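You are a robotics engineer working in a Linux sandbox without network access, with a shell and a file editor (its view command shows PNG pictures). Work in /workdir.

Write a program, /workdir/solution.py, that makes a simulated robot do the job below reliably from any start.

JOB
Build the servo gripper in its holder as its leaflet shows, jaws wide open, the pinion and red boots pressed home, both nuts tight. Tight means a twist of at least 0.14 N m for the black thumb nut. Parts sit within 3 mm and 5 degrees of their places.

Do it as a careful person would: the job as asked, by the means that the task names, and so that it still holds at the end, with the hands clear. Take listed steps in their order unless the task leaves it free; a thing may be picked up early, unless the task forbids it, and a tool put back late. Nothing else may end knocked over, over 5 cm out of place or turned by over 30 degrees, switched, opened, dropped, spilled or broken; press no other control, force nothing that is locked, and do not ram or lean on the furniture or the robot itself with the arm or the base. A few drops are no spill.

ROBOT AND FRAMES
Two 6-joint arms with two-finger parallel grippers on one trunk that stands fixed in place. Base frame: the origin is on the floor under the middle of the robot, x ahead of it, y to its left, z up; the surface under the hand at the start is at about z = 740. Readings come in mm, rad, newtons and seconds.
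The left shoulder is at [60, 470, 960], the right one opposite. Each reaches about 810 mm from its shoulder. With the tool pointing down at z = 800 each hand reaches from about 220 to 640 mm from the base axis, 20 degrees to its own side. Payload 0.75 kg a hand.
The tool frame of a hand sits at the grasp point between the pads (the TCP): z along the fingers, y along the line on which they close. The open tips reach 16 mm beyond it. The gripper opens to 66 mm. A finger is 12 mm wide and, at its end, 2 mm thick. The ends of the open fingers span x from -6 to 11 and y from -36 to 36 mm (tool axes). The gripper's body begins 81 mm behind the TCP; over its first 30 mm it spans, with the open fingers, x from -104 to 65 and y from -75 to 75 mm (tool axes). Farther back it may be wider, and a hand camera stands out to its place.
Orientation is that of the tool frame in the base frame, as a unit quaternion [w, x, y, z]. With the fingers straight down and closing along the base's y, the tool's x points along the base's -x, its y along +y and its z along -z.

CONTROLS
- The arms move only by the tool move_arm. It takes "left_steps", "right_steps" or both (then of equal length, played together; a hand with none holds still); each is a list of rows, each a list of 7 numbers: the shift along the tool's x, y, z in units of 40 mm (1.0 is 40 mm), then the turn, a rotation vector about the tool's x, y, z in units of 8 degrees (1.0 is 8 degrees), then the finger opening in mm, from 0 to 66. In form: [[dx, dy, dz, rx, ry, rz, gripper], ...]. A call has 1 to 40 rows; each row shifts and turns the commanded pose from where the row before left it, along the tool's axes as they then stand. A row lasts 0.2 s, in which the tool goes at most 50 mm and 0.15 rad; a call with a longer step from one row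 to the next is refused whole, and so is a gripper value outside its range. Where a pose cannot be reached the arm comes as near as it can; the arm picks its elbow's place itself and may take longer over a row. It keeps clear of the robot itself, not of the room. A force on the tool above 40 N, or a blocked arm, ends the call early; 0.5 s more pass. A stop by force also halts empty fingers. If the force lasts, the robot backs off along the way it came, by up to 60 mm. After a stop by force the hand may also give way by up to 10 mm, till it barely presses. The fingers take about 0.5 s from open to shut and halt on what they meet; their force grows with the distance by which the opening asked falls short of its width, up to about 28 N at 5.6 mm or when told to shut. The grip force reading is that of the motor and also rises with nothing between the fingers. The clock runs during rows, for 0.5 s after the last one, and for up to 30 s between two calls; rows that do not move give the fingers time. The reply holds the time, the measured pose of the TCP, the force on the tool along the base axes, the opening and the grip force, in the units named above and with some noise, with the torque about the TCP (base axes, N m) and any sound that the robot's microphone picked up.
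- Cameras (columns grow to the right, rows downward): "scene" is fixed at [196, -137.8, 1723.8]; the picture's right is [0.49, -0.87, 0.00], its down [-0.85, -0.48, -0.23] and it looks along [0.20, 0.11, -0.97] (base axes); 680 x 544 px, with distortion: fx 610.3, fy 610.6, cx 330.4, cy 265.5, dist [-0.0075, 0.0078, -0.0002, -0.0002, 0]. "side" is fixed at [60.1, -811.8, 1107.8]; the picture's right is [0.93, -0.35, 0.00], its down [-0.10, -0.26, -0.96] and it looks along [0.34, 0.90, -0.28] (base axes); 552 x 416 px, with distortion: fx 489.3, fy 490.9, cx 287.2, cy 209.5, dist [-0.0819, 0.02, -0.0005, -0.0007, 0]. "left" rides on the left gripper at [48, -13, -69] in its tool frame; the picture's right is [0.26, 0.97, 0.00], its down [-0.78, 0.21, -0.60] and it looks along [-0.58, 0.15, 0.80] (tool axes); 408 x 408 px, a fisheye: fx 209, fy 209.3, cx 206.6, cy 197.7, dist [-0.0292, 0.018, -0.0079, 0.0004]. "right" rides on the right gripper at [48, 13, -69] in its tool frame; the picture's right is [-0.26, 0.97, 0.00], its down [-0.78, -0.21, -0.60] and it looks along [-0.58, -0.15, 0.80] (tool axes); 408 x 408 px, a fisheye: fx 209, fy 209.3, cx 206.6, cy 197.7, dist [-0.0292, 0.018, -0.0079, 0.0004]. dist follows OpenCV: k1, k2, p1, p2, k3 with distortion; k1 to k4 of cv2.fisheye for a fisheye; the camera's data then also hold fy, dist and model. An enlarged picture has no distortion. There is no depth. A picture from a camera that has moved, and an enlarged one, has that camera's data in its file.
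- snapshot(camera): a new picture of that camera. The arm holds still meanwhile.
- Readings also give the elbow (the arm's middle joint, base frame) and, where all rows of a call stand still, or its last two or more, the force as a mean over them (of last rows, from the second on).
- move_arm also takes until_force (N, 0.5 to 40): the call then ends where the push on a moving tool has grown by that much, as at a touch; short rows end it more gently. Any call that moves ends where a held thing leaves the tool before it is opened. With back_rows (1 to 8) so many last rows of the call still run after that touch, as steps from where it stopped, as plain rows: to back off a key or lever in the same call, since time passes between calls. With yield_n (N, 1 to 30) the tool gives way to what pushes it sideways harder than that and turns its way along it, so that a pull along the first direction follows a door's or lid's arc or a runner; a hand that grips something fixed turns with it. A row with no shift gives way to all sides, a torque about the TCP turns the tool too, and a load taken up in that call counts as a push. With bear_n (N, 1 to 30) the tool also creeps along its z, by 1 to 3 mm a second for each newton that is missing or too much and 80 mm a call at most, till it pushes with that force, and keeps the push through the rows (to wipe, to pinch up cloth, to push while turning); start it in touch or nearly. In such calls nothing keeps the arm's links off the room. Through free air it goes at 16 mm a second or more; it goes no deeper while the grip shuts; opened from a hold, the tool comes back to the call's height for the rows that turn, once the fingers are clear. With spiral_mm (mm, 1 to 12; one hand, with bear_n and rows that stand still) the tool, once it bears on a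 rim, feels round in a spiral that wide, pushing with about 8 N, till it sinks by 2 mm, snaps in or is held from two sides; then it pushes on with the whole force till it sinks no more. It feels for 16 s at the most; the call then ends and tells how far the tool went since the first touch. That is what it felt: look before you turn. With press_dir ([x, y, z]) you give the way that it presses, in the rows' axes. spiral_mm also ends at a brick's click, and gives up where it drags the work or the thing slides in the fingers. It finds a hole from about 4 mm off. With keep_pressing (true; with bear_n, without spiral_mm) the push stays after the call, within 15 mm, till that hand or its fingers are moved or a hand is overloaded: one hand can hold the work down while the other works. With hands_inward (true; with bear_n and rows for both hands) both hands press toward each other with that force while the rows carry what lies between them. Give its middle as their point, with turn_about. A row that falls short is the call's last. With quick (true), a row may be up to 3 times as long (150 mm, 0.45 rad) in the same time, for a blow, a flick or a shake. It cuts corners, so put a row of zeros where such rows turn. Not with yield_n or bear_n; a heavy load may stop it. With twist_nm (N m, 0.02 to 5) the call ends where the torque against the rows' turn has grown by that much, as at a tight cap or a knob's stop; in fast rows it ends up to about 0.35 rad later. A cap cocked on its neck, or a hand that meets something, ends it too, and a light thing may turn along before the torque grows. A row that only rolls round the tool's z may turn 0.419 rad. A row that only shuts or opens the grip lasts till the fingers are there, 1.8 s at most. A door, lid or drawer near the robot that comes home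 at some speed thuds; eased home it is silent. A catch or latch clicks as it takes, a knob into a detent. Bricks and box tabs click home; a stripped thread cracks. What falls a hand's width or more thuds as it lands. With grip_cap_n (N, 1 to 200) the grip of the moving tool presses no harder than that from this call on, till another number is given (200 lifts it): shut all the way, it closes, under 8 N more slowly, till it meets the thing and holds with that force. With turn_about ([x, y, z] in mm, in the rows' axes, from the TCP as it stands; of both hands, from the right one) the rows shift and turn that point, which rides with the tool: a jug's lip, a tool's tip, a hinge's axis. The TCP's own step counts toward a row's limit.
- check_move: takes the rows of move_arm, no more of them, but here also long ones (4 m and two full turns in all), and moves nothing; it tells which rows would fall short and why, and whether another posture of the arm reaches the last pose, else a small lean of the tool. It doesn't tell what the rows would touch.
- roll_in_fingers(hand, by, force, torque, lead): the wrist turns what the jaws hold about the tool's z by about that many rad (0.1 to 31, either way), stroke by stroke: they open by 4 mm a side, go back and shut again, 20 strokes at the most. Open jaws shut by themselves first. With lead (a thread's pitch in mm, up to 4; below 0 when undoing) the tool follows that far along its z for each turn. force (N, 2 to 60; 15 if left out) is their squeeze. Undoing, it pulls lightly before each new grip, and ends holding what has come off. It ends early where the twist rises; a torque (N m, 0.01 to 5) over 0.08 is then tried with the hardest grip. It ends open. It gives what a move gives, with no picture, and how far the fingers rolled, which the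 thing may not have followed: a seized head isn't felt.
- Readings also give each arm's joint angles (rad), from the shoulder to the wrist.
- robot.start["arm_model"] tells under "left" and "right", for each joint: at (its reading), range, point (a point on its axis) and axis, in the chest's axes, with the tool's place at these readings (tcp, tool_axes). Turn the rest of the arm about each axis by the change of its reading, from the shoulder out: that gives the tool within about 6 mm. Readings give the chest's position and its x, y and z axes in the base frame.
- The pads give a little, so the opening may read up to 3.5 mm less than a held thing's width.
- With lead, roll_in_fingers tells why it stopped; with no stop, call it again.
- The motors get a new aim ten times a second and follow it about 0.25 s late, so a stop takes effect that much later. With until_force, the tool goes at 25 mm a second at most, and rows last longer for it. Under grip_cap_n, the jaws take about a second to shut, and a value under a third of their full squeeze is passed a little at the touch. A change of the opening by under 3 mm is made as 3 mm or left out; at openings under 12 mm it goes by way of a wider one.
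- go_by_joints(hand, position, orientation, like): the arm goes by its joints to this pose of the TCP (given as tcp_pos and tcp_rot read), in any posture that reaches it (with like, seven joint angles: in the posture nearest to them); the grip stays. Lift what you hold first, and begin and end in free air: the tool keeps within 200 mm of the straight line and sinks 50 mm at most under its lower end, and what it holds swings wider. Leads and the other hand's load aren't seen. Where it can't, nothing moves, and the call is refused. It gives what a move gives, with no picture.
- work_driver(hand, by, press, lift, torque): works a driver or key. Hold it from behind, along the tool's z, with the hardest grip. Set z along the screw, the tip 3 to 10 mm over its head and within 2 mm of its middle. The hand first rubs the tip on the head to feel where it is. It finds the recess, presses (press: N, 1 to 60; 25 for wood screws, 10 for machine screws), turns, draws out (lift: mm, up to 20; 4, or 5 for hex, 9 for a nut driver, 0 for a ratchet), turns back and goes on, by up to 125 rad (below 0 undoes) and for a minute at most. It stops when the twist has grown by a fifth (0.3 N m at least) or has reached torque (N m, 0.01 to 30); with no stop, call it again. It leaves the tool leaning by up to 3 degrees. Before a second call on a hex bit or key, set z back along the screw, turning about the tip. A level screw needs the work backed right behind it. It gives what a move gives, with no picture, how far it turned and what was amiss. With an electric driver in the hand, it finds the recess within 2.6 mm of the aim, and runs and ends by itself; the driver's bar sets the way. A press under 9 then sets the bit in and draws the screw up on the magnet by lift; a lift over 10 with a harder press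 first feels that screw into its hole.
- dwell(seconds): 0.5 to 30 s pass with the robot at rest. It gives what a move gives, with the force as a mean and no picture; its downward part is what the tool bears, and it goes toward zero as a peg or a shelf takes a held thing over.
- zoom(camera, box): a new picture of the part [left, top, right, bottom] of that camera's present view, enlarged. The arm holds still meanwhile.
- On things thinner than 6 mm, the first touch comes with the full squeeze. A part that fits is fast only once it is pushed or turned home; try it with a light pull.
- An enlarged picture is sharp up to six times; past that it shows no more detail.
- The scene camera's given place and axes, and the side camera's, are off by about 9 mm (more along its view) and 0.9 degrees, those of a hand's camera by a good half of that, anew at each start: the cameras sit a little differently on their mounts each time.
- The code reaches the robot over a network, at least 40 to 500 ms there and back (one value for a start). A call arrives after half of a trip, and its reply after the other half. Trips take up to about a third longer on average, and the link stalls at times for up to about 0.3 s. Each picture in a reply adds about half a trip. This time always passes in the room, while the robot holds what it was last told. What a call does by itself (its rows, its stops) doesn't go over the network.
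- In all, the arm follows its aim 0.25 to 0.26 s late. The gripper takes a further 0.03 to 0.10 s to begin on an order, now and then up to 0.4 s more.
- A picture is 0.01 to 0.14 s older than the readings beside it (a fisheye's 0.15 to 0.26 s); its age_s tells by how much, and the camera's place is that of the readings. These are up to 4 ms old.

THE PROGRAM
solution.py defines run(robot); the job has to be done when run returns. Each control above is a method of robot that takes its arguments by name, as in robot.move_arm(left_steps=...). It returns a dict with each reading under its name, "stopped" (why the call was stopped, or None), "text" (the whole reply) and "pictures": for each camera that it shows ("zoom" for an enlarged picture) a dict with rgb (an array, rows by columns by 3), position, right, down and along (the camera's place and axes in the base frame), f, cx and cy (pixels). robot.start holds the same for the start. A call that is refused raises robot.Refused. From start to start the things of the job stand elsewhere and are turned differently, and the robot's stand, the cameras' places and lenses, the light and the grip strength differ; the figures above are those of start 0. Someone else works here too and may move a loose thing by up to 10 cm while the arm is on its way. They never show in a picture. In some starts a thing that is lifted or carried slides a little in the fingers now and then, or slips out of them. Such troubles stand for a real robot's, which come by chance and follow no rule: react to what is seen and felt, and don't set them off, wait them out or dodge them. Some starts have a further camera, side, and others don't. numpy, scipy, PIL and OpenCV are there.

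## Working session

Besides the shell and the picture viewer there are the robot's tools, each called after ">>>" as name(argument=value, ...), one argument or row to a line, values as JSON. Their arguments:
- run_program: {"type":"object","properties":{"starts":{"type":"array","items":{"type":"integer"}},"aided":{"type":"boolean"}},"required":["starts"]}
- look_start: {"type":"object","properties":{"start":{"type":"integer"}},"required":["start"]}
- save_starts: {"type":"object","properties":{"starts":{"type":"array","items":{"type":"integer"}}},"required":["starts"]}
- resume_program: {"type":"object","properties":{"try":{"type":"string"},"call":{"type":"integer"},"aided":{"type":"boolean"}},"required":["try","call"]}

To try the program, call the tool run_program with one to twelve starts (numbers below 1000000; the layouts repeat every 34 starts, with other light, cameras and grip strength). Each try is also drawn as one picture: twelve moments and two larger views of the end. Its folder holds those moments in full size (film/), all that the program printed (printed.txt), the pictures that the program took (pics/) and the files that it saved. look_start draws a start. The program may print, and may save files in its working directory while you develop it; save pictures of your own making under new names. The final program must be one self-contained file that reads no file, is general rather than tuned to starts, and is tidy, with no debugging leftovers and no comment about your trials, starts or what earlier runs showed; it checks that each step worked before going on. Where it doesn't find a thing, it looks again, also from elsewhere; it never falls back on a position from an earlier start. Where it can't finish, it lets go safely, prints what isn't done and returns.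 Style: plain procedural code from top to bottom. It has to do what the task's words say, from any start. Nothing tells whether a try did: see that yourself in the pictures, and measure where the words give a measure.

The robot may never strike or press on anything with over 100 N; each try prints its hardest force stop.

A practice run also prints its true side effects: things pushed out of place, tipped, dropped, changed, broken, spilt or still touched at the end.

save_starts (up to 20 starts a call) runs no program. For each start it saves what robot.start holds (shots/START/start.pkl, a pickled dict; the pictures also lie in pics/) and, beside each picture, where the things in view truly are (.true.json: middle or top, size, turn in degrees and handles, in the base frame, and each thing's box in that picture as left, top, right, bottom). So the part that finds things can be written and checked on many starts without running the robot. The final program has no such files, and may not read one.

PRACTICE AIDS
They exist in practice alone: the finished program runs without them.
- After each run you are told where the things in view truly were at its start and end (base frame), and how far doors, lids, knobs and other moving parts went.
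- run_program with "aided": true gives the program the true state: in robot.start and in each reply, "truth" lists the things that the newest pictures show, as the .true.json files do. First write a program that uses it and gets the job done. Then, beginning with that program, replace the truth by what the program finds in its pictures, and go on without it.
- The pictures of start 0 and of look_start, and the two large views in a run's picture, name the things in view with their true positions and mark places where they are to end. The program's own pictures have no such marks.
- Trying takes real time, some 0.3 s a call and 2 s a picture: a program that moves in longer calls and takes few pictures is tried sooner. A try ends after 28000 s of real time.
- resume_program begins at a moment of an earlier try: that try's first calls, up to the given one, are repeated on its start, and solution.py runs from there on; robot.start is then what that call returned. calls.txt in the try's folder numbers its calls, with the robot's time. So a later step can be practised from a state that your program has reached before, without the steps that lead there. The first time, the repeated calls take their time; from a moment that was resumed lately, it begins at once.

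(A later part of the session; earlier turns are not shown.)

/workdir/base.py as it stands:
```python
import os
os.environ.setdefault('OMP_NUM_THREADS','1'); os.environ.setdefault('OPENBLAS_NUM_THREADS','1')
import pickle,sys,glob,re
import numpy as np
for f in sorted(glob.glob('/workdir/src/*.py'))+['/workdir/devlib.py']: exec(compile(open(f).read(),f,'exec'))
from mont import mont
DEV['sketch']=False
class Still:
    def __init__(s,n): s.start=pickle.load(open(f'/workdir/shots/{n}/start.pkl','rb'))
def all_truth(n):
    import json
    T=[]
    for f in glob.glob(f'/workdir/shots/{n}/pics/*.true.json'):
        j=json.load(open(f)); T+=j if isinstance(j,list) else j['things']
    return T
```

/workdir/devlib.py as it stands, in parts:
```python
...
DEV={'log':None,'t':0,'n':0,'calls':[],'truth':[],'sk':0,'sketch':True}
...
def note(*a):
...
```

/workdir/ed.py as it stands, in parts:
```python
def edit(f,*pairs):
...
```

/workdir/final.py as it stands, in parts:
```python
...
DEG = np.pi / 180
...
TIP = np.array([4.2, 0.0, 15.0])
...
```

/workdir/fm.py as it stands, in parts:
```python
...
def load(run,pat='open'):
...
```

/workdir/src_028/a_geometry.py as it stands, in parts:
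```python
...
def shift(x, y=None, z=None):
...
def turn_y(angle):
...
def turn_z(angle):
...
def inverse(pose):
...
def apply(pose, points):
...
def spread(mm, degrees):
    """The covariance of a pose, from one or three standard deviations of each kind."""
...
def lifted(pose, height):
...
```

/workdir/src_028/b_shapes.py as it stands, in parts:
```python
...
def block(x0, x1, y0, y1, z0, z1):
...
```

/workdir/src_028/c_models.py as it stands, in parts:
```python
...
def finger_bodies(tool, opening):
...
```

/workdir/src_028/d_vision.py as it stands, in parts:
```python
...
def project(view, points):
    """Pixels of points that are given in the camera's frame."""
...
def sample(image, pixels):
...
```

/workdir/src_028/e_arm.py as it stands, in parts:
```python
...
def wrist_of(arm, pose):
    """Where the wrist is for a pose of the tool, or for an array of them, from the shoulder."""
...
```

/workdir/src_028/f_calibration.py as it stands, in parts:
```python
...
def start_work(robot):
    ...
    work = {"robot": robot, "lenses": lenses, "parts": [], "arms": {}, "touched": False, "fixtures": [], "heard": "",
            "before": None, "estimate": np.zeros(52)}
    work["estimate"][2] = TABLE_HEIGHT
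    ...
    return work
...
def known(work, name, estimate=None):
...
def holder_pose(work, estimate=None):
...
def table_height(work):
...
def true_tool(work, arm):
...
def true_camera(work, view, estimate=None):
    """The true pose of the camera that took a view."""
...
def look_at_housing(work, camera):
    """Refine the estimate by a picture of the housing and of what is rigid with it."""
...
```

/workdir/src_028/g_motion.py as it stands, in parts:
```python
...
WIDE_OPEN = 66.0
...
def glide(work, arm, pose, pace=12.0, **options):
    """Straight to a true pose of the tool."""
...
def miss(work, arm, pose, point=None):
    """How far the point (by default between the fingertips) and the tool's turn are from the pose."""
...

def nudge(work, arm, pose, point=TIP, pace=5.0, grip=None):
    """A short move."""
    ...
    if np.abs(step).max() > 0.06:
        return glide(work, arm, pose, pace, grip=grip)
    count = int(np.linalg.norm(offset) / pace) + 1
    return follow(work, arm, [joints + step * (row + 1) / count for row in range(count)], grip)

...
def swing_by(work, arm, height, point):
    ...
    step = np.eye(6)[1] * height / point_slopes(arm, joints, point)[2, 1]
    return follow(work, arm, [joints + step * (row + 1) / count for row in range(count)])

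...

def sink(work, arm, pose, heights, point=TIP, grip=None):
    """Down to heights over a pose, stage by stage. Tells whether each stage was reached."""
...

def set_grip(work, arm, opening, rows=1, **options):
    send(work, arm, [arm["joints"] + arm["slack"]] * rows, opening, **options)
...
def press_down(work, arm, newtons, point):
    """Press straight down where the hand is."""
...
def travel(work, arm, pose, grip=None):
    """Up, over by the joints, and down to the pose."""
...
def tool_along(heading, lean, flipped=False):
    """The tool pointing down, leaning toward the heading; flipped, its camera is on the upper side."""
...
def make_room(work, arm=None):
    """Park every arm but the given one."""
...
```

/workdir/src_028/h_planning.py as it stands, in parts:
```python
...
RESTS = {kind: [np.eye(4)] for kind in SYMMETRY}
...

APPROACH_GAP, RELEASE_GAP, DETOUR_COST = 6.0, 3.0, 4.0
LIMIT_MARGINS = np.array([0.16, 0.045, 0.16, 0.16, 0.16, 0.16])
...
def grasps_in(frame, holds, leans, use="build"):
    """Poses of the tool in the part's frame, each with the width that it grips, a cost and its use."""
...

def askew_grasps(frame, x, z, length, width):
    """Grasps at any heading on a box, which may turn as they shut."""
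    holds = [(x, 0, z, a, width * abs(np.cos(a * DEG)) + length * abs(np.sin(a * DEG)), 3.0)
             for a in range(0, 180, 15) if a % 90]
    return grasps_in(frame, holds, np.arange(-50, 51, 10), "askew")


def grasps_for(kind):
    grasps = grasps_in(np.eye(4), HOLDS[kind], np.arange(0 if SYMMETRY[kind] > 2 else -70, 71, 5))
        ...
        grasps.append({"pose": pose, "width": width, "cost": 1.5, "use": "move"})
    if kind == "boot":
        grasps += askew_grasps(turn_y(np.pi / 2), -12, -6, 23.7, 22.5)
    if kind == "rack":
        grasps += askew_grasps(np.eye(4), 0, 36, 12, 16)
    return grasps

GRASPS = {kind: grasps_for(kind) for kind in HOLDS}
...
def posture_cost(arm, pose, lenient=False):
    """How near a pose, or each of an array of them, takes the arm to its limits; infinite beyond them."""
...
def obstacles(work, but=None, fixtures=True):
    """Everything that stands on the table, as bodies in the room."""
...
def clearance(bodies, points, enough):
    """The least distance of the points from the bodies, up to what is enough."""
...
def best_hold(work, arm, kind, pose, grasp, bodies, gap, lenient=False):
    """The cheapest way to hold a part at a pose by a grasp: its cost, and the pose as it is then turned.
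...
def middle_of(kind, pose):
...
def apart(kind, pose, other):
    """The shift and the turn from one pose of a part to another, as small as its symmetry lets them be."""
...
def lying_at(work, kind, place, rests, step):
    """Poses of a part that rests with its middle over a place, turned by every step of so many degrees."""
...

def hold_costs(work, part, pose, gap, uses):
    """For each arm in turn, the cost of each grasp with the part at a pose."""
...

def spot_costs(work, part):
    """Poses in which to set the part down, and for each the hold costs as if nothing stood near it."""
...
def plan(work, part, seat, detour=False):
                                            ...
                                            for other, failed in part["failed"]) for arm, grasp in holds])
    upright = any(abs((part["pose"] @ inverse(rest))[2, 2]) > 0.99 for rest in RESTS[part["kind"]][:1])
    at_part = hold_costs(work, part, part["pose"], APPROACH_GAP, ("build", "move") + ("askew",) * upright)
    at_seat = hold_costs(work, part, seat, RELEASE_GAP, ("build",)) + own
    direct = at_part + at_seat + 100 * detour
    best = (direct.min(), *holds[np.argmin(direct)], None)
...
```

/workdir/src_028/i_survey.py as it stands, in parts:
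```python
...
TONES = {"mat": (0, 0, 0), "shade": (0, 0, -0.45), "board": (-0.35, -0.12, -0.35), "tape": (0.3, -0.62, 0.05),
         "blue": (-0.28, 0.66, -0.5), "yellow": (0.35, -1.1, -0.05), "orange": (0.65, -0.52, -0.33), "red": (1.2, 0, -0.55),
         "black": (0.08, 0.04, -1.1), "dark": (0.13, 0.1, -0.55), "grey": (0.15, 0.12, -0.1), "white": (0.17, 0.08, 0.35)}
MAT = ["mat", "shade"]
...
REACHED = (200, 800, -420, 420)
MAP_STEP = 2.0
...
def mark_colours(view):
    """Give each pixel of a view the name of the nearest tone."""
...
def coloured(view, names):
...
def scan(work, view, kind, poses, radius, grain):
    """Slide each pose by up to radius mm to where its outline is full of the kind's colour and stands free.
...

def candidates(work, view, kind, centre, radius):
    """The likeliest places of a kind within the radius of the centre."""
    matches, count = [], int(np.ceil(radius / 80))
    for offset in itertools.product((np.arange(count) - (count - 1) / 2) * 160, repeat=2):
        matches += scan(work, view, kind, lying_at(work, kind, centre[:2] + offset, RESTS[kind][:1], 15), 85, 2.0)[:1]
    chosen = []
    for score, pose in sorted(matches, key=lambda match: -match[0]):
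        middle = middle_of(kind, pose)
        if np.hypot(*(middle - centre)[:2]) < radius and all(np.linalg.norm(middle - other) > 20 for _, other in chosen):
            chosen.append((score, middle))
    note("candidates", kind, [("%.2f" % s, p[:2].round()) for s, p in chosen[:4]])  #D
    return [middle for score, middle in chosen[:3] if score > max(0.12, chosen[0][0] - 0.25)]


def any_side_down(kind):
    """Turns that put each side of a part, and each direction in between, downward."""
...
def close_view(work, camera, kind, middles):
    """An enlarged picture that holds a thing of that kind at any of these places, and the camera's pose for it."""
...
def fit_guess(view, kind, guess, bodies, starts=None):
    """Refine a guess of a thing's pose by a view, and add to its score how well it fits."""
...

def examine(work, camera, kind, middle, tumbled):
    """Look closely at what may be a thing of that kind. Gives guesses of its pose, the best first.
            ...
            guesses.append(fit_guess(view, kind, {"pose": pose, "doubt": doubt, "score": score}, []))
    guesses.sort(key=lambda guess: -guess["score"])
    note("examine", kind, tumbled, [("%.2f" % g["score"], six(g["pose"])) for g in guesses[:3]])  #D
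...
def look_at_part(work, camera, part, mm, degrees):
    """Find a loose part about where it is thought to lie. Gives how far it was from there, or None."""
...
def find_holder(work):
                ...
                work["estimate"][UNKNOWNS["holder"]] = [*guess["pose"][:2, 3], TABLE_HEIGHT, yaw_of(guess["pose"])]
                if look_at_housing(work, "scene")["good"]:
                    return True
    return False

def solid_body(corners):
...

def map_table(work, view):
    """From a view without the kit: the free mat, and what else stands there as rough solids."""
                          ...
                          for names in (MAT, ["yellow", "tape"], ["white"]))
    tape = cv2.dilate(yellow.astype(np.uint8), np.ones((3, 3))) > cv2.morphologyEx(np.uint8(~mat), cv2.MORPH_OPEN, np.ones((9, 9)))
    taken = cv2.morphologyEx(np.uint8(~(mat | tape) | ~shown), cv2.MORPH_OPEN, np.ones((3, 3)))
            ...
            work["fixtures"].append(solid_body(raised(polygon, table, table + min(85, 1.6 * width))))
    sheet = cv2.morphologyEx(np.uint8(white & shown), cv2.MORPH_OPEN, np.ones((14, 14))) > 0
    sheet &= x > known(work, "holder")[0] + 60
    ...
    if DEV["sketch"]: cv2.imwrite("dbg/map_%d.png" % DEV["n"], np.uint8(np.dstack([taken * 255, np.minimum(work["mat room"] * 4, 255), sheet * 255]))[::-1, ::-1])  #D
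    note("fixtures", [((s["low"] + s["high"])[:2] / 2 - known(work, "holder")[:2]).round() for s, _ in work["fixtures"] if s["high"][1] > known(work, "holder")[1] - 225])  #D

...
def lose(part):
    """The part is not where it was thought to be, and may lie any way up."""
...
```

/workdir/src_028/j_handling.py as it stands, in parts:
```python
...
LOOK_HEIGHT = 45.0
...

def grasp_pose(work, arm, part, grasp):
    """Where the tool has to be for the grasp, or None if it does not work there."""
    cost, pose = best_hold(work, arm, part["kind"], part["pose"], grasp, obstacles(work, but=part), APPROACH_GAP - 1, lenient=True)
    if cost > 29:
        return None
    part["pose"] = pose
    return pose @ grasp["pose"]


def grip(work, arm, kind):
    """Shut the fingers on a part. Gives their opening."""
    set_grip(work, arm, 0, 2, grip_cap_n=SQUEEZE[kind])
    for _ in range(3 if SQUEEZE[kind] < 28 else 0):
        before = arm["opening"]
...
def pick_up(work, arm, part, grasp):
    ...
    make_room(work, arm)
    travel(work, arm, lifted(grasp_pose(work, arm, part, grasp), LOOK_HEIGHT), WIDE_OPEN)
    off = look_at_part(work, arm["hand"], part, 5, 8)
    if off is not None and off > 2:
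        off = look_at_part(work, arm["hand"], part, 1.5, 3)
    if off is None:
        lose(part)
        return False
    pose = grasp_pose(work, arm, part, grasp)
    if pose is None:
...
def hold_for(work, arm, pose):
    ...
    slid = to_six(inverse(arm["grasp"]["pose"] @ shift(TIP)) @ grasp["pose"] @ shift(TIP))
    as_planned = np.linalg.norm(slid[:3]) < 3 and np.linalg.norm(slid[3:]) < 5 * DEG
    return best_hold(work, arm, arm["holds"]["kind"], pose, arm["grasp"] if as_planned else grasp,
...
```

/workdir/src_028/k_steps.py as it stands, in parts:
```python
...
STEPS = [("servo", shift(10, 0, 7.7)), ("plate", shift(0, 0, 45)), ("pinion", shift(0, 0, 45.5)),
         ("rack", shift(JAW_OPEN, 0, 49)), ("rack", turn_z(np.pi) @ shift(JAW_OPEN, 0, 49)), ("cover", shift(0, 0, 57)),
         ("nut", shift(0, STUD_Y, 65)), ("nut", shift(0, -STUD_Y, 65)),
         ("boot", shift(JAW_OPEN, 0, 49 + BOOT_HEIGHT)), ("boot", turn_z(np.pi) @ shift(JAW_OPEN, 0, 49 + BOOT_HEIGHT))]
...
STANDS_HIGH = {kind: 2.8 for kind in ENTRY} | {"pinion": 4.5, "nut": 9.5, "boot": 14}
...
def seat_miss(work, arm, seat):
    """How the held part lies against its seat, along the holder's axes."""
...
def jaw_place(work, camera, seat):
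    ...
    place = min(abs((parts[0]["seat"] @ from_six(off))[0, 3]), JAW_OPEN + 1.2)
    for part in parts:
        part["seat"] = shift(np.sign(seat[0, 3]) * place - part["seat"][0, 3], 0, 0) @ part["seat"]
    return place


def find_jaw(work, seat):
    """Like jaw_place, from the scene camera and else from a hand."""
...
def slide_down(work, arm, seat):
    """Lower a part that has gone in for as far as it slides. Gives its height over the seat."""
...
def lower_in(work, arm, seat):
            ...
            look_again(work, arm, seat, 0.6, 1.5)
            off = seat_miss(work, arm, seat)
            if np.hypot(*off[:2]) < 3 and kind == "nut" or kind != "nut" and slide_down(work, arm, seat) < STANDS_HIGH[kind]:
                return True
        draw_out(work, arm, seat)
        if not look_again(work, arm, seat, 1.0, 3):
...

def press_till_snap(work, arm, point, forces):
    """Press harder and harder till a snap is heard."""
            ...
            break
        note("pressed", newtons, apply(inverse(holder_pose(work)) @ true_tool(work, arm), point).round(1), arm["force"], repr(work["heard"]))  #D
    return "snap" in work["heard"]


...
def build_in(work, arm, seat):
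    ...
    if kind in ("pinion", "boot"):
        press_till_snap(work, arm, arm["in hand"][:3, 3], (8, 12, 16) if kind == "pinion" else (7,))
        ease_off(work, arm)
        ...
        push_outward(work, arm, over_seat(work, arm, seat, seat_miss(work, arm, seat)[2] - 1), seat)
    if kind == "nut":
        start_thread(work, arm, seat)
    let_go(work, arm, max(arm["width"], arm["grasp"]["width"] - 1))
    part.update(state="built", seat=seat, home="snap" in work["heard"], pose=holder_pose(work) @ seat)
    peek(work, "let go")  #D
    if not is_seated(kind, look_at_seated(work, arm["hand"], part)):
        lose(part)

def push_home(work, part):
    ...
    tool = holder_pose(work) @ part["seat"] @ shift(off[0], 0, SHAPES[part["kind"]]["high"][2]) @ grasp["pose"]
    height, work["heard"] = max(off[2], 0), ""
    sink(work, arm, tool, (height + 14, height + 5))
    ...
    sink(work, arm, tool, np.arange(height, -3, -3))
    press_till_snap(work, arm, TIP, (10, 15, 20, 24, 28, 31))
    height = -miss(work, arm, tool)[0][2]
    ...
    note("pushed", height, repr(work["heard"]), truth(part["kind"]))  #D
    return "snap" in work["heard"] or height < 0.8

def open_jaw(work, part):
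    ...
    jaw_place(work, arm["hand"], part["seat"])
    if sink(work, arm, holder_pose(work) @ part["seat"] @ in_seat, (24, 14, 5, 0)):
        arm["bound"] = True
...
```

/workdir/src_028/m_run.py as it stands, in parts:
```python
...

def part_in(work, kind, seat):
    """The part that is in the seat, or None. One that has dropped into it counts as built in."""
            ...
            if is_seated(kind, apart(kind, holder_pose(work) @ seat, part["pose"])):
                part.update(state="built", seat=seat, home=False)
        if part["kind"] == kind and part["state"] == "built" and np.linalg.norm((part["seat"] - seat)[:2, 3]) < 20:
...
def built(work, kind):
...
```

View /workdir/start0/pics/000_scene.png

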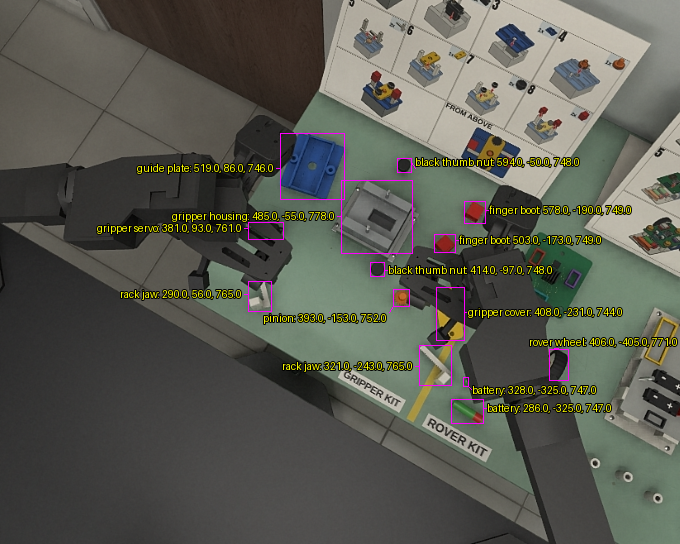

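```bash
cd /workdir && cat > /tmp/e1.py <<'EOF'
import sys; sys.path.insert(0,'/workdir')
from ed import edit
edit('src/f_calibration.py',
 ('"before": None, "estimate": np.zeros(52)}','"before": None, "leaflet": np.inf, "estimate": np.zeros(52)}'))
edit('src/i_survey.py',
 (('def candidates(','    note("candidates"'),'''def candidates(work, view, kind, centre, radius):
    """The likeliest places of a kind within the radius of the centre, short of the leaflet with its pictures."""
    matches, count = [], int(np.ceil(radius / 55))
    for offset in itertools.product((np.arange(count) - (count - 1) / 2) * 110, repeat=2):
        if np.hypot(*offset) < radius + 40 and centre[0] + offset[0] < work["leaflet"] + 40:
            matches += scan(work, view, kind, lying_at(work, kind, centre[:2] + offset, RESTS[kind][:1], 15), 80, 2.0)[:1]
    chosen = []
    for score, pose in sorted(matches, key=lambda match: -match[0]):
        middle = middle_of(kind, pose)
        in_range = np.hypot(*(middle - centre)[:2]) < radius and middle[0] < work["leaflet"]
        if in_range and all(np.linalg.norm(middle - other) > 20 for _, other in chosen):
            chosen.append((score, middle))
'''),
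 (('def examine(','    guesses.sort(key=lambda guess: -guess["score"])'),'''def fit_matches(view, kind, matches, most, degrees):
    """Guesses of a thing's pose, from so many of the best matches that are turned differently."""
    guesses, tried = [], []
    for score, pose in sorted(matches, key=lambda match: -match[0] - 0.05 * (np.abs(match[1][2, :3]).max() > 0.99)):
        if len(tried) < most and all(np.linalg.norm(apart(kind, pose, other)[3:]) > 25 * DEG for other in tried):
            tried.append(pose)
            guesses.append(fit_guess(view, kind, {"pose": pose, "doubt": spread([2.5, 2.5, 1.5], degrees), "score": score}, []))
    return guesses


def examine(work, camera, kind, middle, tumbled):
    """Look closely at what may be a thing of that kind. Gives guesses of its pose, the best first.

    One that has not tumbled lies on the table as it came.
    """
    make_room(work, work["arms"].get(camera))
    view = mark_colours(close_view(work, camera, kind, [middle]))
    matches = scan(work, view, kind, lying_at(work, kind, middle, RESTS[kind][:1], 7.5), 24 if tumbled else 14, 0.8)
    guesses = fit_matches(view, kind, matches, 5, [0.3, 0.3, 5])
    if tumbled:
        poses = lying_at(work, kind, middle, any_side_down(kind), 15)
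        matches = scan(work, view, kind, poses, 24, 1.2)
        if np.linalg.norm((middle - holder_pose(work)[:3, 3])[:2]) < 120:
            rise_by = shift((view["eye"][:3, 3] - middle) * 55 / (view["eye"][2, 3] - middle[2]))
            matches += scan(work, view, kind, [rise_by @ pose for pose in poses], 24, 1.2)
        guesses += fit_matches(view, kind, matches, 36, 10)
'''),
 (('def map_table(','    tape = cv2.dilate('),'''def from_above(work, view, names):
    """For a grid over the table: where a view shows these colours."""
    x0, x1, y0, y1 = REACHED
    x, y = np.meshgrid(np.arange(x0, x1, MAP_STEP), np.arange(y0, y1, MAP_STEP), indexing="ij")
    pixels = project(view, apply(inverse(true_camera(work, view)), np.dstack([x, y, 0 * x + table_height(work)])))
    return (sample(coloured(view, names).astype(np.float32), pixels) > 0.5) & np.all((pixels >= 0) & (pixels < view["size"]), axis=2)


def leaflet_foot(work, view):
    """How far ahead the leaflet stands on the table, behind the holder."""
    sheet = cv2.morphologyEx(np.uint8(from_above(work, view, ["white"])), cv2.MORPH_OPEN, np.ones((14, 14)))
    x = REACHED[0] + MAP_STEP * np.nonzero(sheet)[0]
    x = x[x > known(work, "holder")[0] + 90]
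    return np.percentile(x, 1) if len(x) > 300 else np.inf


def map_table(work, view):
    """From a view without the kit: the free mat, and what else stands there as rough solids."""
    (x0, _, y0, y1), table = REACHED, table_height(work)
    shown, mat, yellow, white = (from_above(work, view, names) for names in (TONES, MAT, ["yellow", "tape"], ["white"]))
'''),
 (('    sheet = cv2.morphologyEx(np.uint8(white & shown)','    note("fixtures"'),'''    if work["leaflet"] < np.inf:
        profile = ((0, 0), (90, 0), (90, 280))
        work["fixtures"].append(solid_body([[work["leaflet"] + back, y, table + up] for y in (y0, y1) for back, up in profile]))
    if DEV["sketch"]: cv2.imwrite("dbg/map_%d.png" % DEV["n"], np.uint8(np.dstack([taken * 255, np.minimum(work["mat room"] * 4, 255), white * 255]))[::-1, ::-1])  #D
'''),
 ('note("fixtures", [','note("fixtures", work["leaflet"], ['),
 ('''    look_at_housing(work, "scene")
    changed = ''','''    look_at_housing(work, "scene")
    work["leaflet"] = leaflet_foot(work, view)
    changed = '''),
)
edit('src/g_motion.py',
 ('''def set_grip(''','''def settle(work, arm, pose, heights):
    """Like sink, and on till the fingertips are at the pose. Tells whether they got there."""
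    sink(work, arm, pose, heights)
    for _ in range(3):
        offset = miss(work, arm, pose)[0]
        if arm["force"][2] > 9 or np.abs(offset).max() < 1.6:
            break
        nudge(work, arm, pose)
        note("settle", miss(work, arm, pose)[0].round(1), arm["force"].round())  #D
    return arm["force"][2] <= 9 and np.abs(miss(work, arm, pose)[0]).max() < 3


def set_grip('''),
 (('def sink(','def settle('),'''def sink(work, arm, pose, heights, point=TIP):
    """Down to heights over a pose, stage by stage, till something is in the way."""
    for height in heights:
        stopped = nudge(work, arm, lifted(pose, height), point)
        note("sink", height, miss(work, arm, lifted(pose, height), point)[0].round(1), arm["force"].round())  #D
        if stopped or arm["force"][2] > 9:
            break


'''),
 ('def nudge(work, arm, pose, point=TIP, pace=5.0, grip=None):','def nudge(work, arm, pose, point=TIP, pace=5.0):'),
 ('return glide(work, arm, pose, pace, grip=grip)','return glide(work, arm, pose, pace)'),
 ('for row in range(count)], grip)','for row in range(count)])'),
)
edit('src/j_handling.py',
 (('def grasp_pose(','def grip('),'''def grasp_pose(work, arm, part, grasp):
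    """Where the tool has to be for the grasp and how far it may open; or None, if the grasp does not work there."""
    bodies = obstacles(work, but=part)
    choices = [(*best_hold(work, arm, part["kind"], part["pose"], grasp, bodies, gap - 1, lenient=True), gap, more)
               for gap, more in ((APPROACH_GAP, 0), (TIGHT_GAP, TIGHT_COST))]
    cost, pose, gap, _ = min(choices, key=lambda choice: choice[0] + choice[3])
    if cost > 29:
        return None
    part["pose"] = pose
    return pose @ grasp["pose"], min(grasp["width"] + 2 * gap, WIDE_OPEN)


'''),
 ('''    travel(work, arm, lifted(grasp_pose(work, arm, part, grasp), LOOK_HEIGHT), WIDE_OPEN)
''','''    approach = grasp_pose(work, arm, part, grasp)
    if approach is None:
        return False
    travel(work, arm, lifted(approach[0], LOOK_HEIGHT), WIDE_OPEN)
'''),
 (('    pose = grasp_pose(work, arm, part, grasp)','        look_at_part(work, arm["hand"], part, 1.5, 3)\n        width'),'''    approach = grasp_pose(work, arm, part, grasp)
    if approach is None:
        return False
    pose, opening = approach
    glide(work, arm, lifted(pose, 24), 6.0, grip=opening)
    if settle(work, arm, pose, (14, 5, 0)):
'''),
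 ('as_planned = np.linalg.norm(slid[:3]) < 3 and','as_planned = np.hypot(slid[0], slid[2]) < 5.5 and'),
)
edit('src/h_planning.py',
 ('APPROACH_GAP, RELEASE_GAP, DETOUR_COST = 6.0, 3.0, 4.0','APPROACH_GAP, TIGHT_GAP, RELEASE_GAP = 6.0, 3.5, 3.0\nTIGHT_COST, DETOUR_COST = 4.0, 4.0'),
 (('def askew_grasps(','def grasps_for('),'''def askew_grasps(frame, x, z, length, width):
    """Grasps at any heading on a box, which may turn as they shut."""
    holds = [(x, 0, z, a, width * abs(np.cos(a * DEG)) + length * abs(np.sin(a * DEG)), 3.0)
             for a in range(0, 180, 10) if a % 90]
    return grasps_in(frame, holds, np.arange(-50, 51, 10), "askew")


'''),
 ('grasps += askew_grasps(turn_y(np.pi / 2), -12, -6, 23.7, 22.5)','grasps += askew_grasps(turn_y(np.pi / 2), -12, -3, 23.7, 22.5)'),
 (('def hold_costs(','def spot_costs('),'''def hold_costs(work, part, pose, gap, uses, lenient=False):
    """For each arm in turn, the cost of each grasp with the part at a pose."""
    bodies = obstacles(work, but=part)
    costs = np.array([best_hold(work, arm, part["kind"], pose, grasp, bodies, gap, lenient)[0] if grasp["use"] in uses else np.inf
                      for arm in work["arms"].values() for grasp in GRASPS[part["kind"]]])
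    return np.where(costs < 29, costs, np.inf)


def pick_costs(work, part):
    """The hold costs of a part where it lies; where it is hard to get at, also with less room than is usual."""
    as_it_came = abs((part["pose"] @ inverse(RESTS[part["kind"]][0]))[2, 2]) > 0.99
    uses = ("build", "move", "askew") if as_it_came else ("build", "move")
    costs = hold_costs(work, part, part["pose"], APPROACH_GAP, uses)
    if costs.min() > TIGHT_COST + 1:
        costs = np.minimum(costs, hold_costs(work, part, part["pose"], TIGHT_GAP, uses, lenient=True) + TIGHT_COST)
    return costs


'''),
 (('    upright = any(','    direct = '),'''    at_part, at_seat = pick_costs(work, part), hold_costs(work, part, seat, RELEASE_GAP, ("build",)) + own
    if at_seat.min() == np.inf:
        at_seat = hold_costs(work, part, seat, RELEASE_GAP, ("build",), lenient=True) + own
'''),
)
edit('src/k_steps.py',
 (('def press_till_snap(','        note("pressed"'),'''def press_till_snap(work, arm, point, forces, least):
    """Press harder and harder till a snap has been heard, and with so many newtons at least."""
    for newtons in forces:
        if newtons > least and "snap" in work["heard"] or press_down(work, arm, newtons, point):
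            break
'''),
 ('''        note("pressed", newtons, apply(inverse(holder_pose(work)) @ true_tool(work, arm), point).round(1), arm["force"], repr(work["heard"]))  #D
    return "snap" in work["heard"]
''','''        note("pressed", newtons, apply(inverse(holder_pose(work)) @ true_tool(work, arm), point).round(1), arm["force"], repr(work["heard"]))  #D
'''),
 ('(8, 12, 16) if kind == "pinion" else (7,))','(8, 12, 16) if kind == "pinion" else (7,), 16)'),
 ('''part.update(state="built", seat=seat, home="snap" in work["heard"], pose=holder_pose(work) @ seat)''','''snapped = "snap" in work["heard"]
    part.update(state="built", seat=seat, pose=holder_pose(work) @ seat, snapped=snapped, home=snapped and kind == "pinion")'''),
 ('press_till_snap(work, arm, TIP, (10, 15, 20, 24, 28, 31))','press_till_snap(work, arm, TIP, (10, 15, 20, 24, 28, 31), 20)'),
 ('''height, work["heard"] = max(off[2], 0), ""''','''height, work["heard"] = max(off[2], 0), "snap" if part["snapped"] else ""'''),
 ('''    return "snap" in work["heard"] or height < 0.8''','''    part["snapped"] = "snap" in work["heard"]
    return height < (3.0 if part["snapped"] else 0.8)'''),
 ('if sink(work, arm, holder_pose(work) @ part["seat"] @ in_seat, (24, 14, 5, 0)):','if settle(work, arm, holder_pose(work) @ part["seat"] @ in_seat, (24, 14, 5, 0)):'),
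 ('''            off = seat_miss(work, arm, seat)
            if np.hypot(*off[:2]) < 3 and kind == "nut" or kind != "nut" and slide_down(work, arm, seat) < STANDS_HIGH[kind]:
                return True
''','''            if kind == "nut":
                entered = np.hypot(*seat_miss(work, arm, seat)[:2]) < 3
            else:
                entered = slide_down(work, arm, seat) < STANDS_HIGH[kind]
        if entered:
            return True
'''),
)
edit('src/m_run.py',
 ('part.update(state="built", seat=seat, home=False)','part.update(state="built", seat=seat, snapped=False, home=False)'),
 ('''def part_in(''','''def fetch_early(work):
    """Bring forward each part behind the holder that will be hard to get at once more is built."""
    loose = [part for part in work["parts"] if part["state"] == "loose" and part["pose"] is not None]
    for part in loose:
        x, y, _ = middle_of(part["kind"], part["pose"]) - holder_pose(work)[:3, 3]
        if x > -20 and abs(y) < 170:
            number = max(number for number, (kind, _) in enumerate(STEPS) if kind == part["kind"])
            later = dict(work, parts=loose + [{"kind": kind, "state": "built", "seat": seat} for kind, seat in STEPS[:number]])
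            cost = pick_costs(later, part).min()
            note("later", part["kind"], (round(x), round(y)), "%.1f" % cost)  #D
            if cost > TIGHT_COST + 0.5 and cost > pick_costs(work, part).min() + 2:
                move_part(work, [part], STEPS[number][1], detour=True)
                return True
    return False


def part_in('''),
 ('''            if kind == "boot":
                find_jaw(work, seat)
''','''            if kind == "boot":
                find_jaw(work, seat)
            if attempt < 4 and kind in ("servo", "rack") and fetch_early(work):
                continue
'''),
 ('''        for part in parts:
            lose(part)
        return
''','''        for part in parts:
            part.update(pose=None, last=None)
        return
'''),
)
EOF
python3 /tmp/e1.py && python3 build.py && cat t48.py t49.py | cut -c1-220
```

```text
2482 lines; over 120: 51
from base import *
DEV['log']=open('/dev/null','w')
work=pickle.load(open(f'runs/028_start0/state_673.pkl','rb'))
work['parts']=[p for p in work['parts'] if p['state']=='built']; work['fixtures']=[]
DENSE=np.vstack([surface_points(piece,3.5) for piece in FINGERS[1]['pieces']]); DENSE=DENSE[DENSE[:,2]<0]; print(len(DENSE),len(FINGER_POINTS))
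def runs(arm,pose,grasp,need):
    bodies=[b for b in obstacles(work) if b[0] is not SHAPES['nut'] or np.linalg.norm((b[1]-pose)[:2,3])>10]
    P=np.vstack([(DENSE+[0,grasp['width']/2+STROKE_GAP,0])*[1,s,1] for s in SIDES])
    out=[]
    for r in stroke_runs(work,arm,pose,grasp,96):
        cur=[]
        for a in r:
            if clearance(bodies,apply(pose@turn_z(a)@grasp['pose'],P),10)>need: cur.append(a)
            else: out.append(cur); cur=[]
        out.append(cur)
    return max(map(len,out))*7.5-7.5
for xy in ((485,-55),(485,-5),(535,-5),(535,95),(585,-5)):
    work['estimate'][:2]=xy
    pose=holder_pose(work)@max((p['seat'] for p in built(work,'nut')),key=lambda s:(holder_pose(work)@s)[0,3])
    for z in (7,9):
      for need in (0,3.5):
        R=[]
        for arm in work['arms'].values():
            for g in grasps_in(np.eye(4),[(0,0,z,0,21.4,0)],np.arange(0,56,5)):
                L=runs(arm,pose,g,need)
                if L>0: R.append((L,arm['hand'][0],round(np.arccos(-g['pose'][2,2])/DEG),'F' if g['pose'][0,0]>0 else 'u'))
        print(xy,z,need,sorted(R,reverse=True)[:6],flush=True)
from base import *
DEV['log']=open('/dev/null','w')
work=pickle.load(open(f'runs/028_start0/state_673.pkl','rb'))
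print(work['arms']['right']['limits'])
work['parts']=[p for p in work['parts'] if p['state']=='built']; work['fixtures']=[]
DENSE=np.vstack([surface_points(piece,3.5) for piece in FINGERS[1]['pieces']])
P=np.vstack([(DENSE+[0,10.7+4,0])*[1,s,1] for s in SIDES]); ROOT=P[P[:,2]<0]
arm=work['arms']['right']
for xy in ((585,-5),(535,-5)):
  work['estimate'][:2]=xy
  pose=holder_pose(work)@max((p['seat'] for p in built(work,'nut')),key=lambda s:(holder_pose(work)@s)[0,3])
  bodies=[b for b in obstacles(work) if b[0] is not SHAPES['nut'] or np.linalg.norm((b[1]-pose)[:2,3])>10]
  for flip in (False,True):
   for tilts in ((0,),(-12,0,12)):
    print(xy,'flip',flip,tilts); H=np.arange(-25,111,5); print('   ',' '.join('%3d'%h for h in H))
    for L in range(20,71,5):
        row=[]
        for h in H:
            best='  .'; bc=-9
            for a in tilts:
                lean=L*DEG
                T=shift(pose[:3,3]+[0,0,8+np.cos(lean)+5.1*np.sin(lean)])@turn_z(h*DEG)@turn_x(a*DEG)@tool_along(0,lean,flip)@shift(-TIP)
                if np.linalg.norm(wrist_of(arm,T))>600 or posture_cost(arm,T,True)==np.inf: continue
                c=min(clearance(bodies,apply(T,ROOT),20),clearance(bodies,apply(T,HAND_POINTS),30)-6,apply(T,HAND_CORNERS)[:,2].min()-748)
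                if c>bc: bc=c; best='%3d'%round(c)
            row.append(best)
        print('%3d'%L,' '.join(row))
```

```bash
cd /workdir && cat > t50.py <<'EOF'
from base import *
DEV['log']=open('/dev/null','w')
work=pickle.load(open(f'runs/028_start0/state_673.pkl','rb'))
work['parts']=[p for p in work['parts'] if p['state']=='built']; work['fixtures']=[]
POST=block(-6,6,-8,8,20,49.5)['edges'][:,:3]
def room(tool,w):
    posts=np.vstack([apply(holder_pose(work)@p['seat'],POST) for p in built(work,'rack')])
    return min(clearance(finger_bodies(tool,o),posts,9) for o in (w-1,w+2*4))
for xy in ((585,-5),):
  work['estimate'][:2]=xy
  pose=holder_pose(work)@max((p['seat'] for p in built(work,'nut')),key=lambda s:(holder_pose(work)@s)[0,3])
  bodies=[b for b in obstacles(work) if b[0] is not SHAPES['nut'] or np.linalg.norm((b[1]-pose)[:2,3])>10]
  for hand,H in (('right',np.arange(10,86,2.5)),):
   arm=work['arms'][hand]
   for flip in (False,True):
    for z,dx in((8,0),(10,0),(10,-3)):
     print(xy,hand,'flip',flip,z,dx); print('   ',' '.join('%3d'%h for h in H))
     for L in range(35,66,5):
        row=[]
        for h in H:
            lean=L*DEG
            T=shift(pose[:3,3]+[0,0,z+np.cos(lean)+5.1*np.sin(lean)])@turn_z(h*DEG)@shift(dx,0,0)@tool_along(0,lean,flip)@shift(-TIP)
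            r=np.linalg.norm(wrist_of(arm,T))
            if r>602.5 or posture_cost(arm,T,True)==np.inf: row.append('  .'); continue
            c=min(room(T,21.4),clearance(bodies,apply(T,HAND_POINTS),30)-6,apply(T,HAND_CORNERS)[:,2].min()-748)
            row.append('%2d%s'%(round(c),'*' if r>598 else ' '))
        print('%3d'%L,' '.join(row))
EOF
python3 t50.py
```

```text
(585, -5) right flip False 8 0
     10  12  15  17  20  22  25  27  30  32  35  37  40  42  45  47  50  52  55  57  60  62  65  67  70  72  75  77  80  82  85
 35   .   .   .   .   .   .   .   .   .   .   .   .   .   .   .   .   .   .   .   .   .   .   .   .   .   .   .   .   .   .   .
 40   .   .   .   . -1* -1   0   0   0   0   0   0   0   1   2   3   5   3   2   2   1*   .   .   .   .   .   .   .   .   .   .
 45 -4* -4  -4  -4  -4  -4  -4  -4  -3  -3  -3  -3  -3  -2   0   2   5   2   0  -2  -2  -3  -3  -3    .   .   .   .   .   .   .
 50 -7  -7  -7  -7  -7  -7  -7  -7  -7  -7  -7  -6  -4  -2   0   2   5   2   0  -2  -4  -6  -7  -7  -7  -7    .   .   .   .   .
 55 -9  -10  -9  -10  -9  -10  -9  -10  -10  -10  -8  -6  -4  -2   0   2   5   2   0  -2  -4  -6  -8  -10  -10  -10  -10    .   .   .   .
 60 -9  -10  -9  -10  -10  -10  -10  -10  -10  -10  -8  -6  -4  -2   0   2   5   2   0  -2  -4  -6  -8  -10  -10  -10  -10  -9    .   .   .
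 65 -9  -10  -9  -10  -10  -10  -10  -10  -10  -10  -8  -6    . -2   0   0   1   2   0  -2  -4  -6  -8  -10  -10  -10  -10  -9    .   .   .
(585, -5) right flip False 10 0
     10  12  15  17  20  22  25  27  30  32  35  37  40  42  45  47  50  52  55  57  60  62  65  67  70  72  75  77  80  82  85
 35   .   .   .   .   .   .   .   .   .   .   .   .   .   .   .   .   .   .   .   .   .   .   .   .   .   .   .   .   .   .   .
 40   .   .   .   .  1*  1   2   2   2   2   2   2   2   2   3   4   5   4   4   3*  3*   .   .   .   .   .   .   .   .   .   .
 45 -2* -2  -2  -2  -2  -2  -2  -2  -2  -1  -1  -1  -1  -1   1   2   5   2   1   0  -1  -1  -1  -1    .   .   .   .   .   .   .
 50 -5  -5  -5  -5  -5  -5  -5  -5  -5  -5  -5  -5  -4  -2   0   2   5   2   0  -2  -4  -5  -5  -5  -5  -5    .   .   .   .   .
 55 -9  -9  -9  -9  -9  -9  -9  -9  -9  -9  -8  -6  -4  -2   0   2   5   2   0  -2  -4  -6  -8  -9  -9  -9  -9    .   .   .   .
 60 -9  -10  -9  -10  -10  -10  -10  -10  -10  -10  -8  -6  -4  -2   0   2   5   2   0  -2  -4  -6  -8  -10  -10  -10  -10  -9    .   .   .
 65 -9  -10  -9  -10  -10  -10  -10  -10  -10  -10  -8  -6    . -2   0   0   1   2   0  -2  -4  -6  -8  -10  -10  -10  -10  -9    .   .   .
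(585, -5) right flip False 10 -3
     10  12  15  17  20  22  25  27  30  32  35  37  40  42  45  47  50  52  55  57  60  62  65  67  70  72  75  77  80  82  85
 35   .   .   .   .   .   .   .   .   .   .   .   .   .   .   .   .   .   .   .   .   .   .   .   .   .   .   .   .   .   .   .
 40   .   .   .  0*  1   1   1   1   1   2   2   2   2   2   2   3   5   3   3   2   2   2*   .   .   .   .   .   .   .   .   .
 45 -3  -3  -3  -2  -2  -2  -2  -2  -2  -2  -2  -1  -1  -1   0   2   5   2   0  -1  -1  -1  -1  -1  -2*   .   .   .   .   .   .
 50 -5  -5  -5  -5  -5  -5  -5  -5  -5  -5  -5  -5  -4  -2   0   2   5   2   0  -2  -4  -5  -5  -5  -5  -5  -5    .   .   .   .
 55 -8  -9  -9  -9  -9  -9  -9  -9  -9  -9  -8  -6  -4  -2   0   2   5   2   0  -2  -4  -6  -8  -9  -9  -9  -9  -9    .   .   .
 60 -9  -10  -9  -10  -10  -10  -10  -10  -10  -10  -8  -6  -4  -2   0   2   5   2   0  -2  -4  -6  -8  -10  -10  -9  -10  -9    .   .   .
 65 -9  -10  -9  -10  -10  -10  -10  -10  -10  -10  -8  -6    . -2   0   2   4   2   0  -2  -4  -6  -8  -10  -10  -9  -10  -9    .   .   .
(585, -5) right flip True 8 0
     10  12  15  17  20  22  25  27  30  32  35  37  40  42  45  47  50  52  55  57  60  62  65  67  70  72  75  77  80  82  85
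 35   .   .   .   .   .   .   . -1*  0*  0*  1*   .   .   .  4*  5*  6*   .   .   .   .   .   .   .   .   .   .   .   .   .   .
 40   .   . -4* -4  -4  -4  -4  -4  -3  -2  -2    .   .   .  2   3   5   3   2   1   1   0  -1*   .   .   .   .   .   .   .   .
 45 -6  -6  -7  -7  -6  -7  -7  -7  -6  -6  -5    .   . -2   0   2   5   2   0  -2  -3  -3  -4  -5  -5    .   .   .   .   .   .
 50 -8  -9  -9  -7  -8  -8  -9  -9  -9  -9  -8  -6    . -2   0   2   5   2   0  -2  -4  -6  -8  -8  -9  -9  -9    .   .   .   .
 55 -9  -10  -9  -10  -10  -10  -10  -10  -10  -10  -8  -6    . -2   0   2   5   2   0  -2  -4  -6  -8  -10  -10  -10  -10    .   .   .   .
 60 -9  -10  -9  -10  -10  -10  -10  -10  -10  -10  -8  -6  -4  -2   0   2   5   2   0  -2  -4  -6  -8  -10  -10  -10  -10  -9    .   .   .
 65 -9  -10  -9  -10  -10  -10  -10  -10  -10  -10  -8  -6    . -2   0   2   5   2   0  -2  -4  -6  -8  -10  -10  -10  -10  -9    .   .   .
(585, -5) right flip True 10 0
     10  12  15  17  20  22  25  27  30  32  35  37  40  42  45  47  50  52  55  57  60  62  65  67  70  72  75  77  80  82  85
 35   .   .   .   .   .   .   .  1*  2*  2*  2*   .   .   .  5*  6*  7*   .   .   .   .   .   .   .   .   .   .   .   .   .   .
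 40   .   . -2* -2  -2  -2  -2  -2  -2  -1   0    .   .   .  3   4   5   4   3   3   2   1   1*   .   .   .   .   .   .   .   .
 45 -5  -5  -5  -5  -5  -5  -5  -5  -5  -4  -3    .   . -1   0   2   5   2   1  -1  -1  -2  -3  -3  -4    .   .   .   .   .   .
 50 -8  -8  -8  -7  -7  -7  -8  -8  -8  -7  -6  -6    . -2   0   2   5   2   0  -2  -4  -6  -6  -7  -7  -8  -8    .   .   .   .
 55 -9  -10  -9  -9  -9  -10  -9  -9  -10  -10  -8  -6    . -2   0   2   5   2   0  -2  -4  -6  -8  -10  -9  -10  -9    .   .   .   .
 60 -9  -10  -9  -10  -10  -10  -10  -10  -10  -10  -8  -6  -4  -2   0   2   5   2   0  -2  -4  -6  -8  -10  -10  -10  -10  -9    .   .   .
 65 -9  -10  -9  -10  -10  -10  -10  -10  -10  -10  -8  -6    . -2   0   2   5   2   0  -2  -4  -6  -8  -10  -10  -10  -10  -9    .   .   .
(585, -5) right flip True 10 -3
     10  12  15  17  20  22  25  27  30  32  35  37  40  42  45  47  50  52  55  57  60  62  65  67  70  72  75  77  80  82  85
 35   .   .   .   .   .   . -1* -1*  0   0   1    .   .   .  4   5   6*  6*  5*   .   .   .   .   .   .   .   .   .   .   .   .
 40   . -4* -4  -4  -3  -2  -2  -2  -2  -2  -2    .   .   .  2   3   5   3   2   1   1   0  -1    .   .   .   .   .   .   .   .
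 45 -5  -5  -5  -5  -5  -5  -5  -5  -5  -5  -4    .   . -2   0   2   5   2   0  -2  -2  -3  -4  -4  -5  -5*   .   .   .   .   .
 50 -8  -8  -8  -7  -7  -8  -8  -8  -8  -8  -8  -6    . -2   0   2   5   2   0  -2  -4  -6  -7  -8  -8  -8  -8    .   .   .   .
 55 -9  -10  -9  -10  -9  -10  -9  -10  -10  -9  -8  -6    . -2   0   2   5   2   0  -2  -4  -6  -8  -10  -9  -9  -10  -9    .   .   .
 60 -9  -10  -9  -10  -10  -10  -10  -10  -10  -10  -8  -6  -4  -2   0   2   5   2   0  -2  -4  -6  -8  -10  -10  -9  -10  -9    .   .   .
 65 -9  -10  -9  -10  -10  -10  -10  -10  -10  -10  -8  -6    . -2   0   2   5   2   0  -2  -4  -6  -8  -10  -10  -9  -10  -9    .   .   .
```

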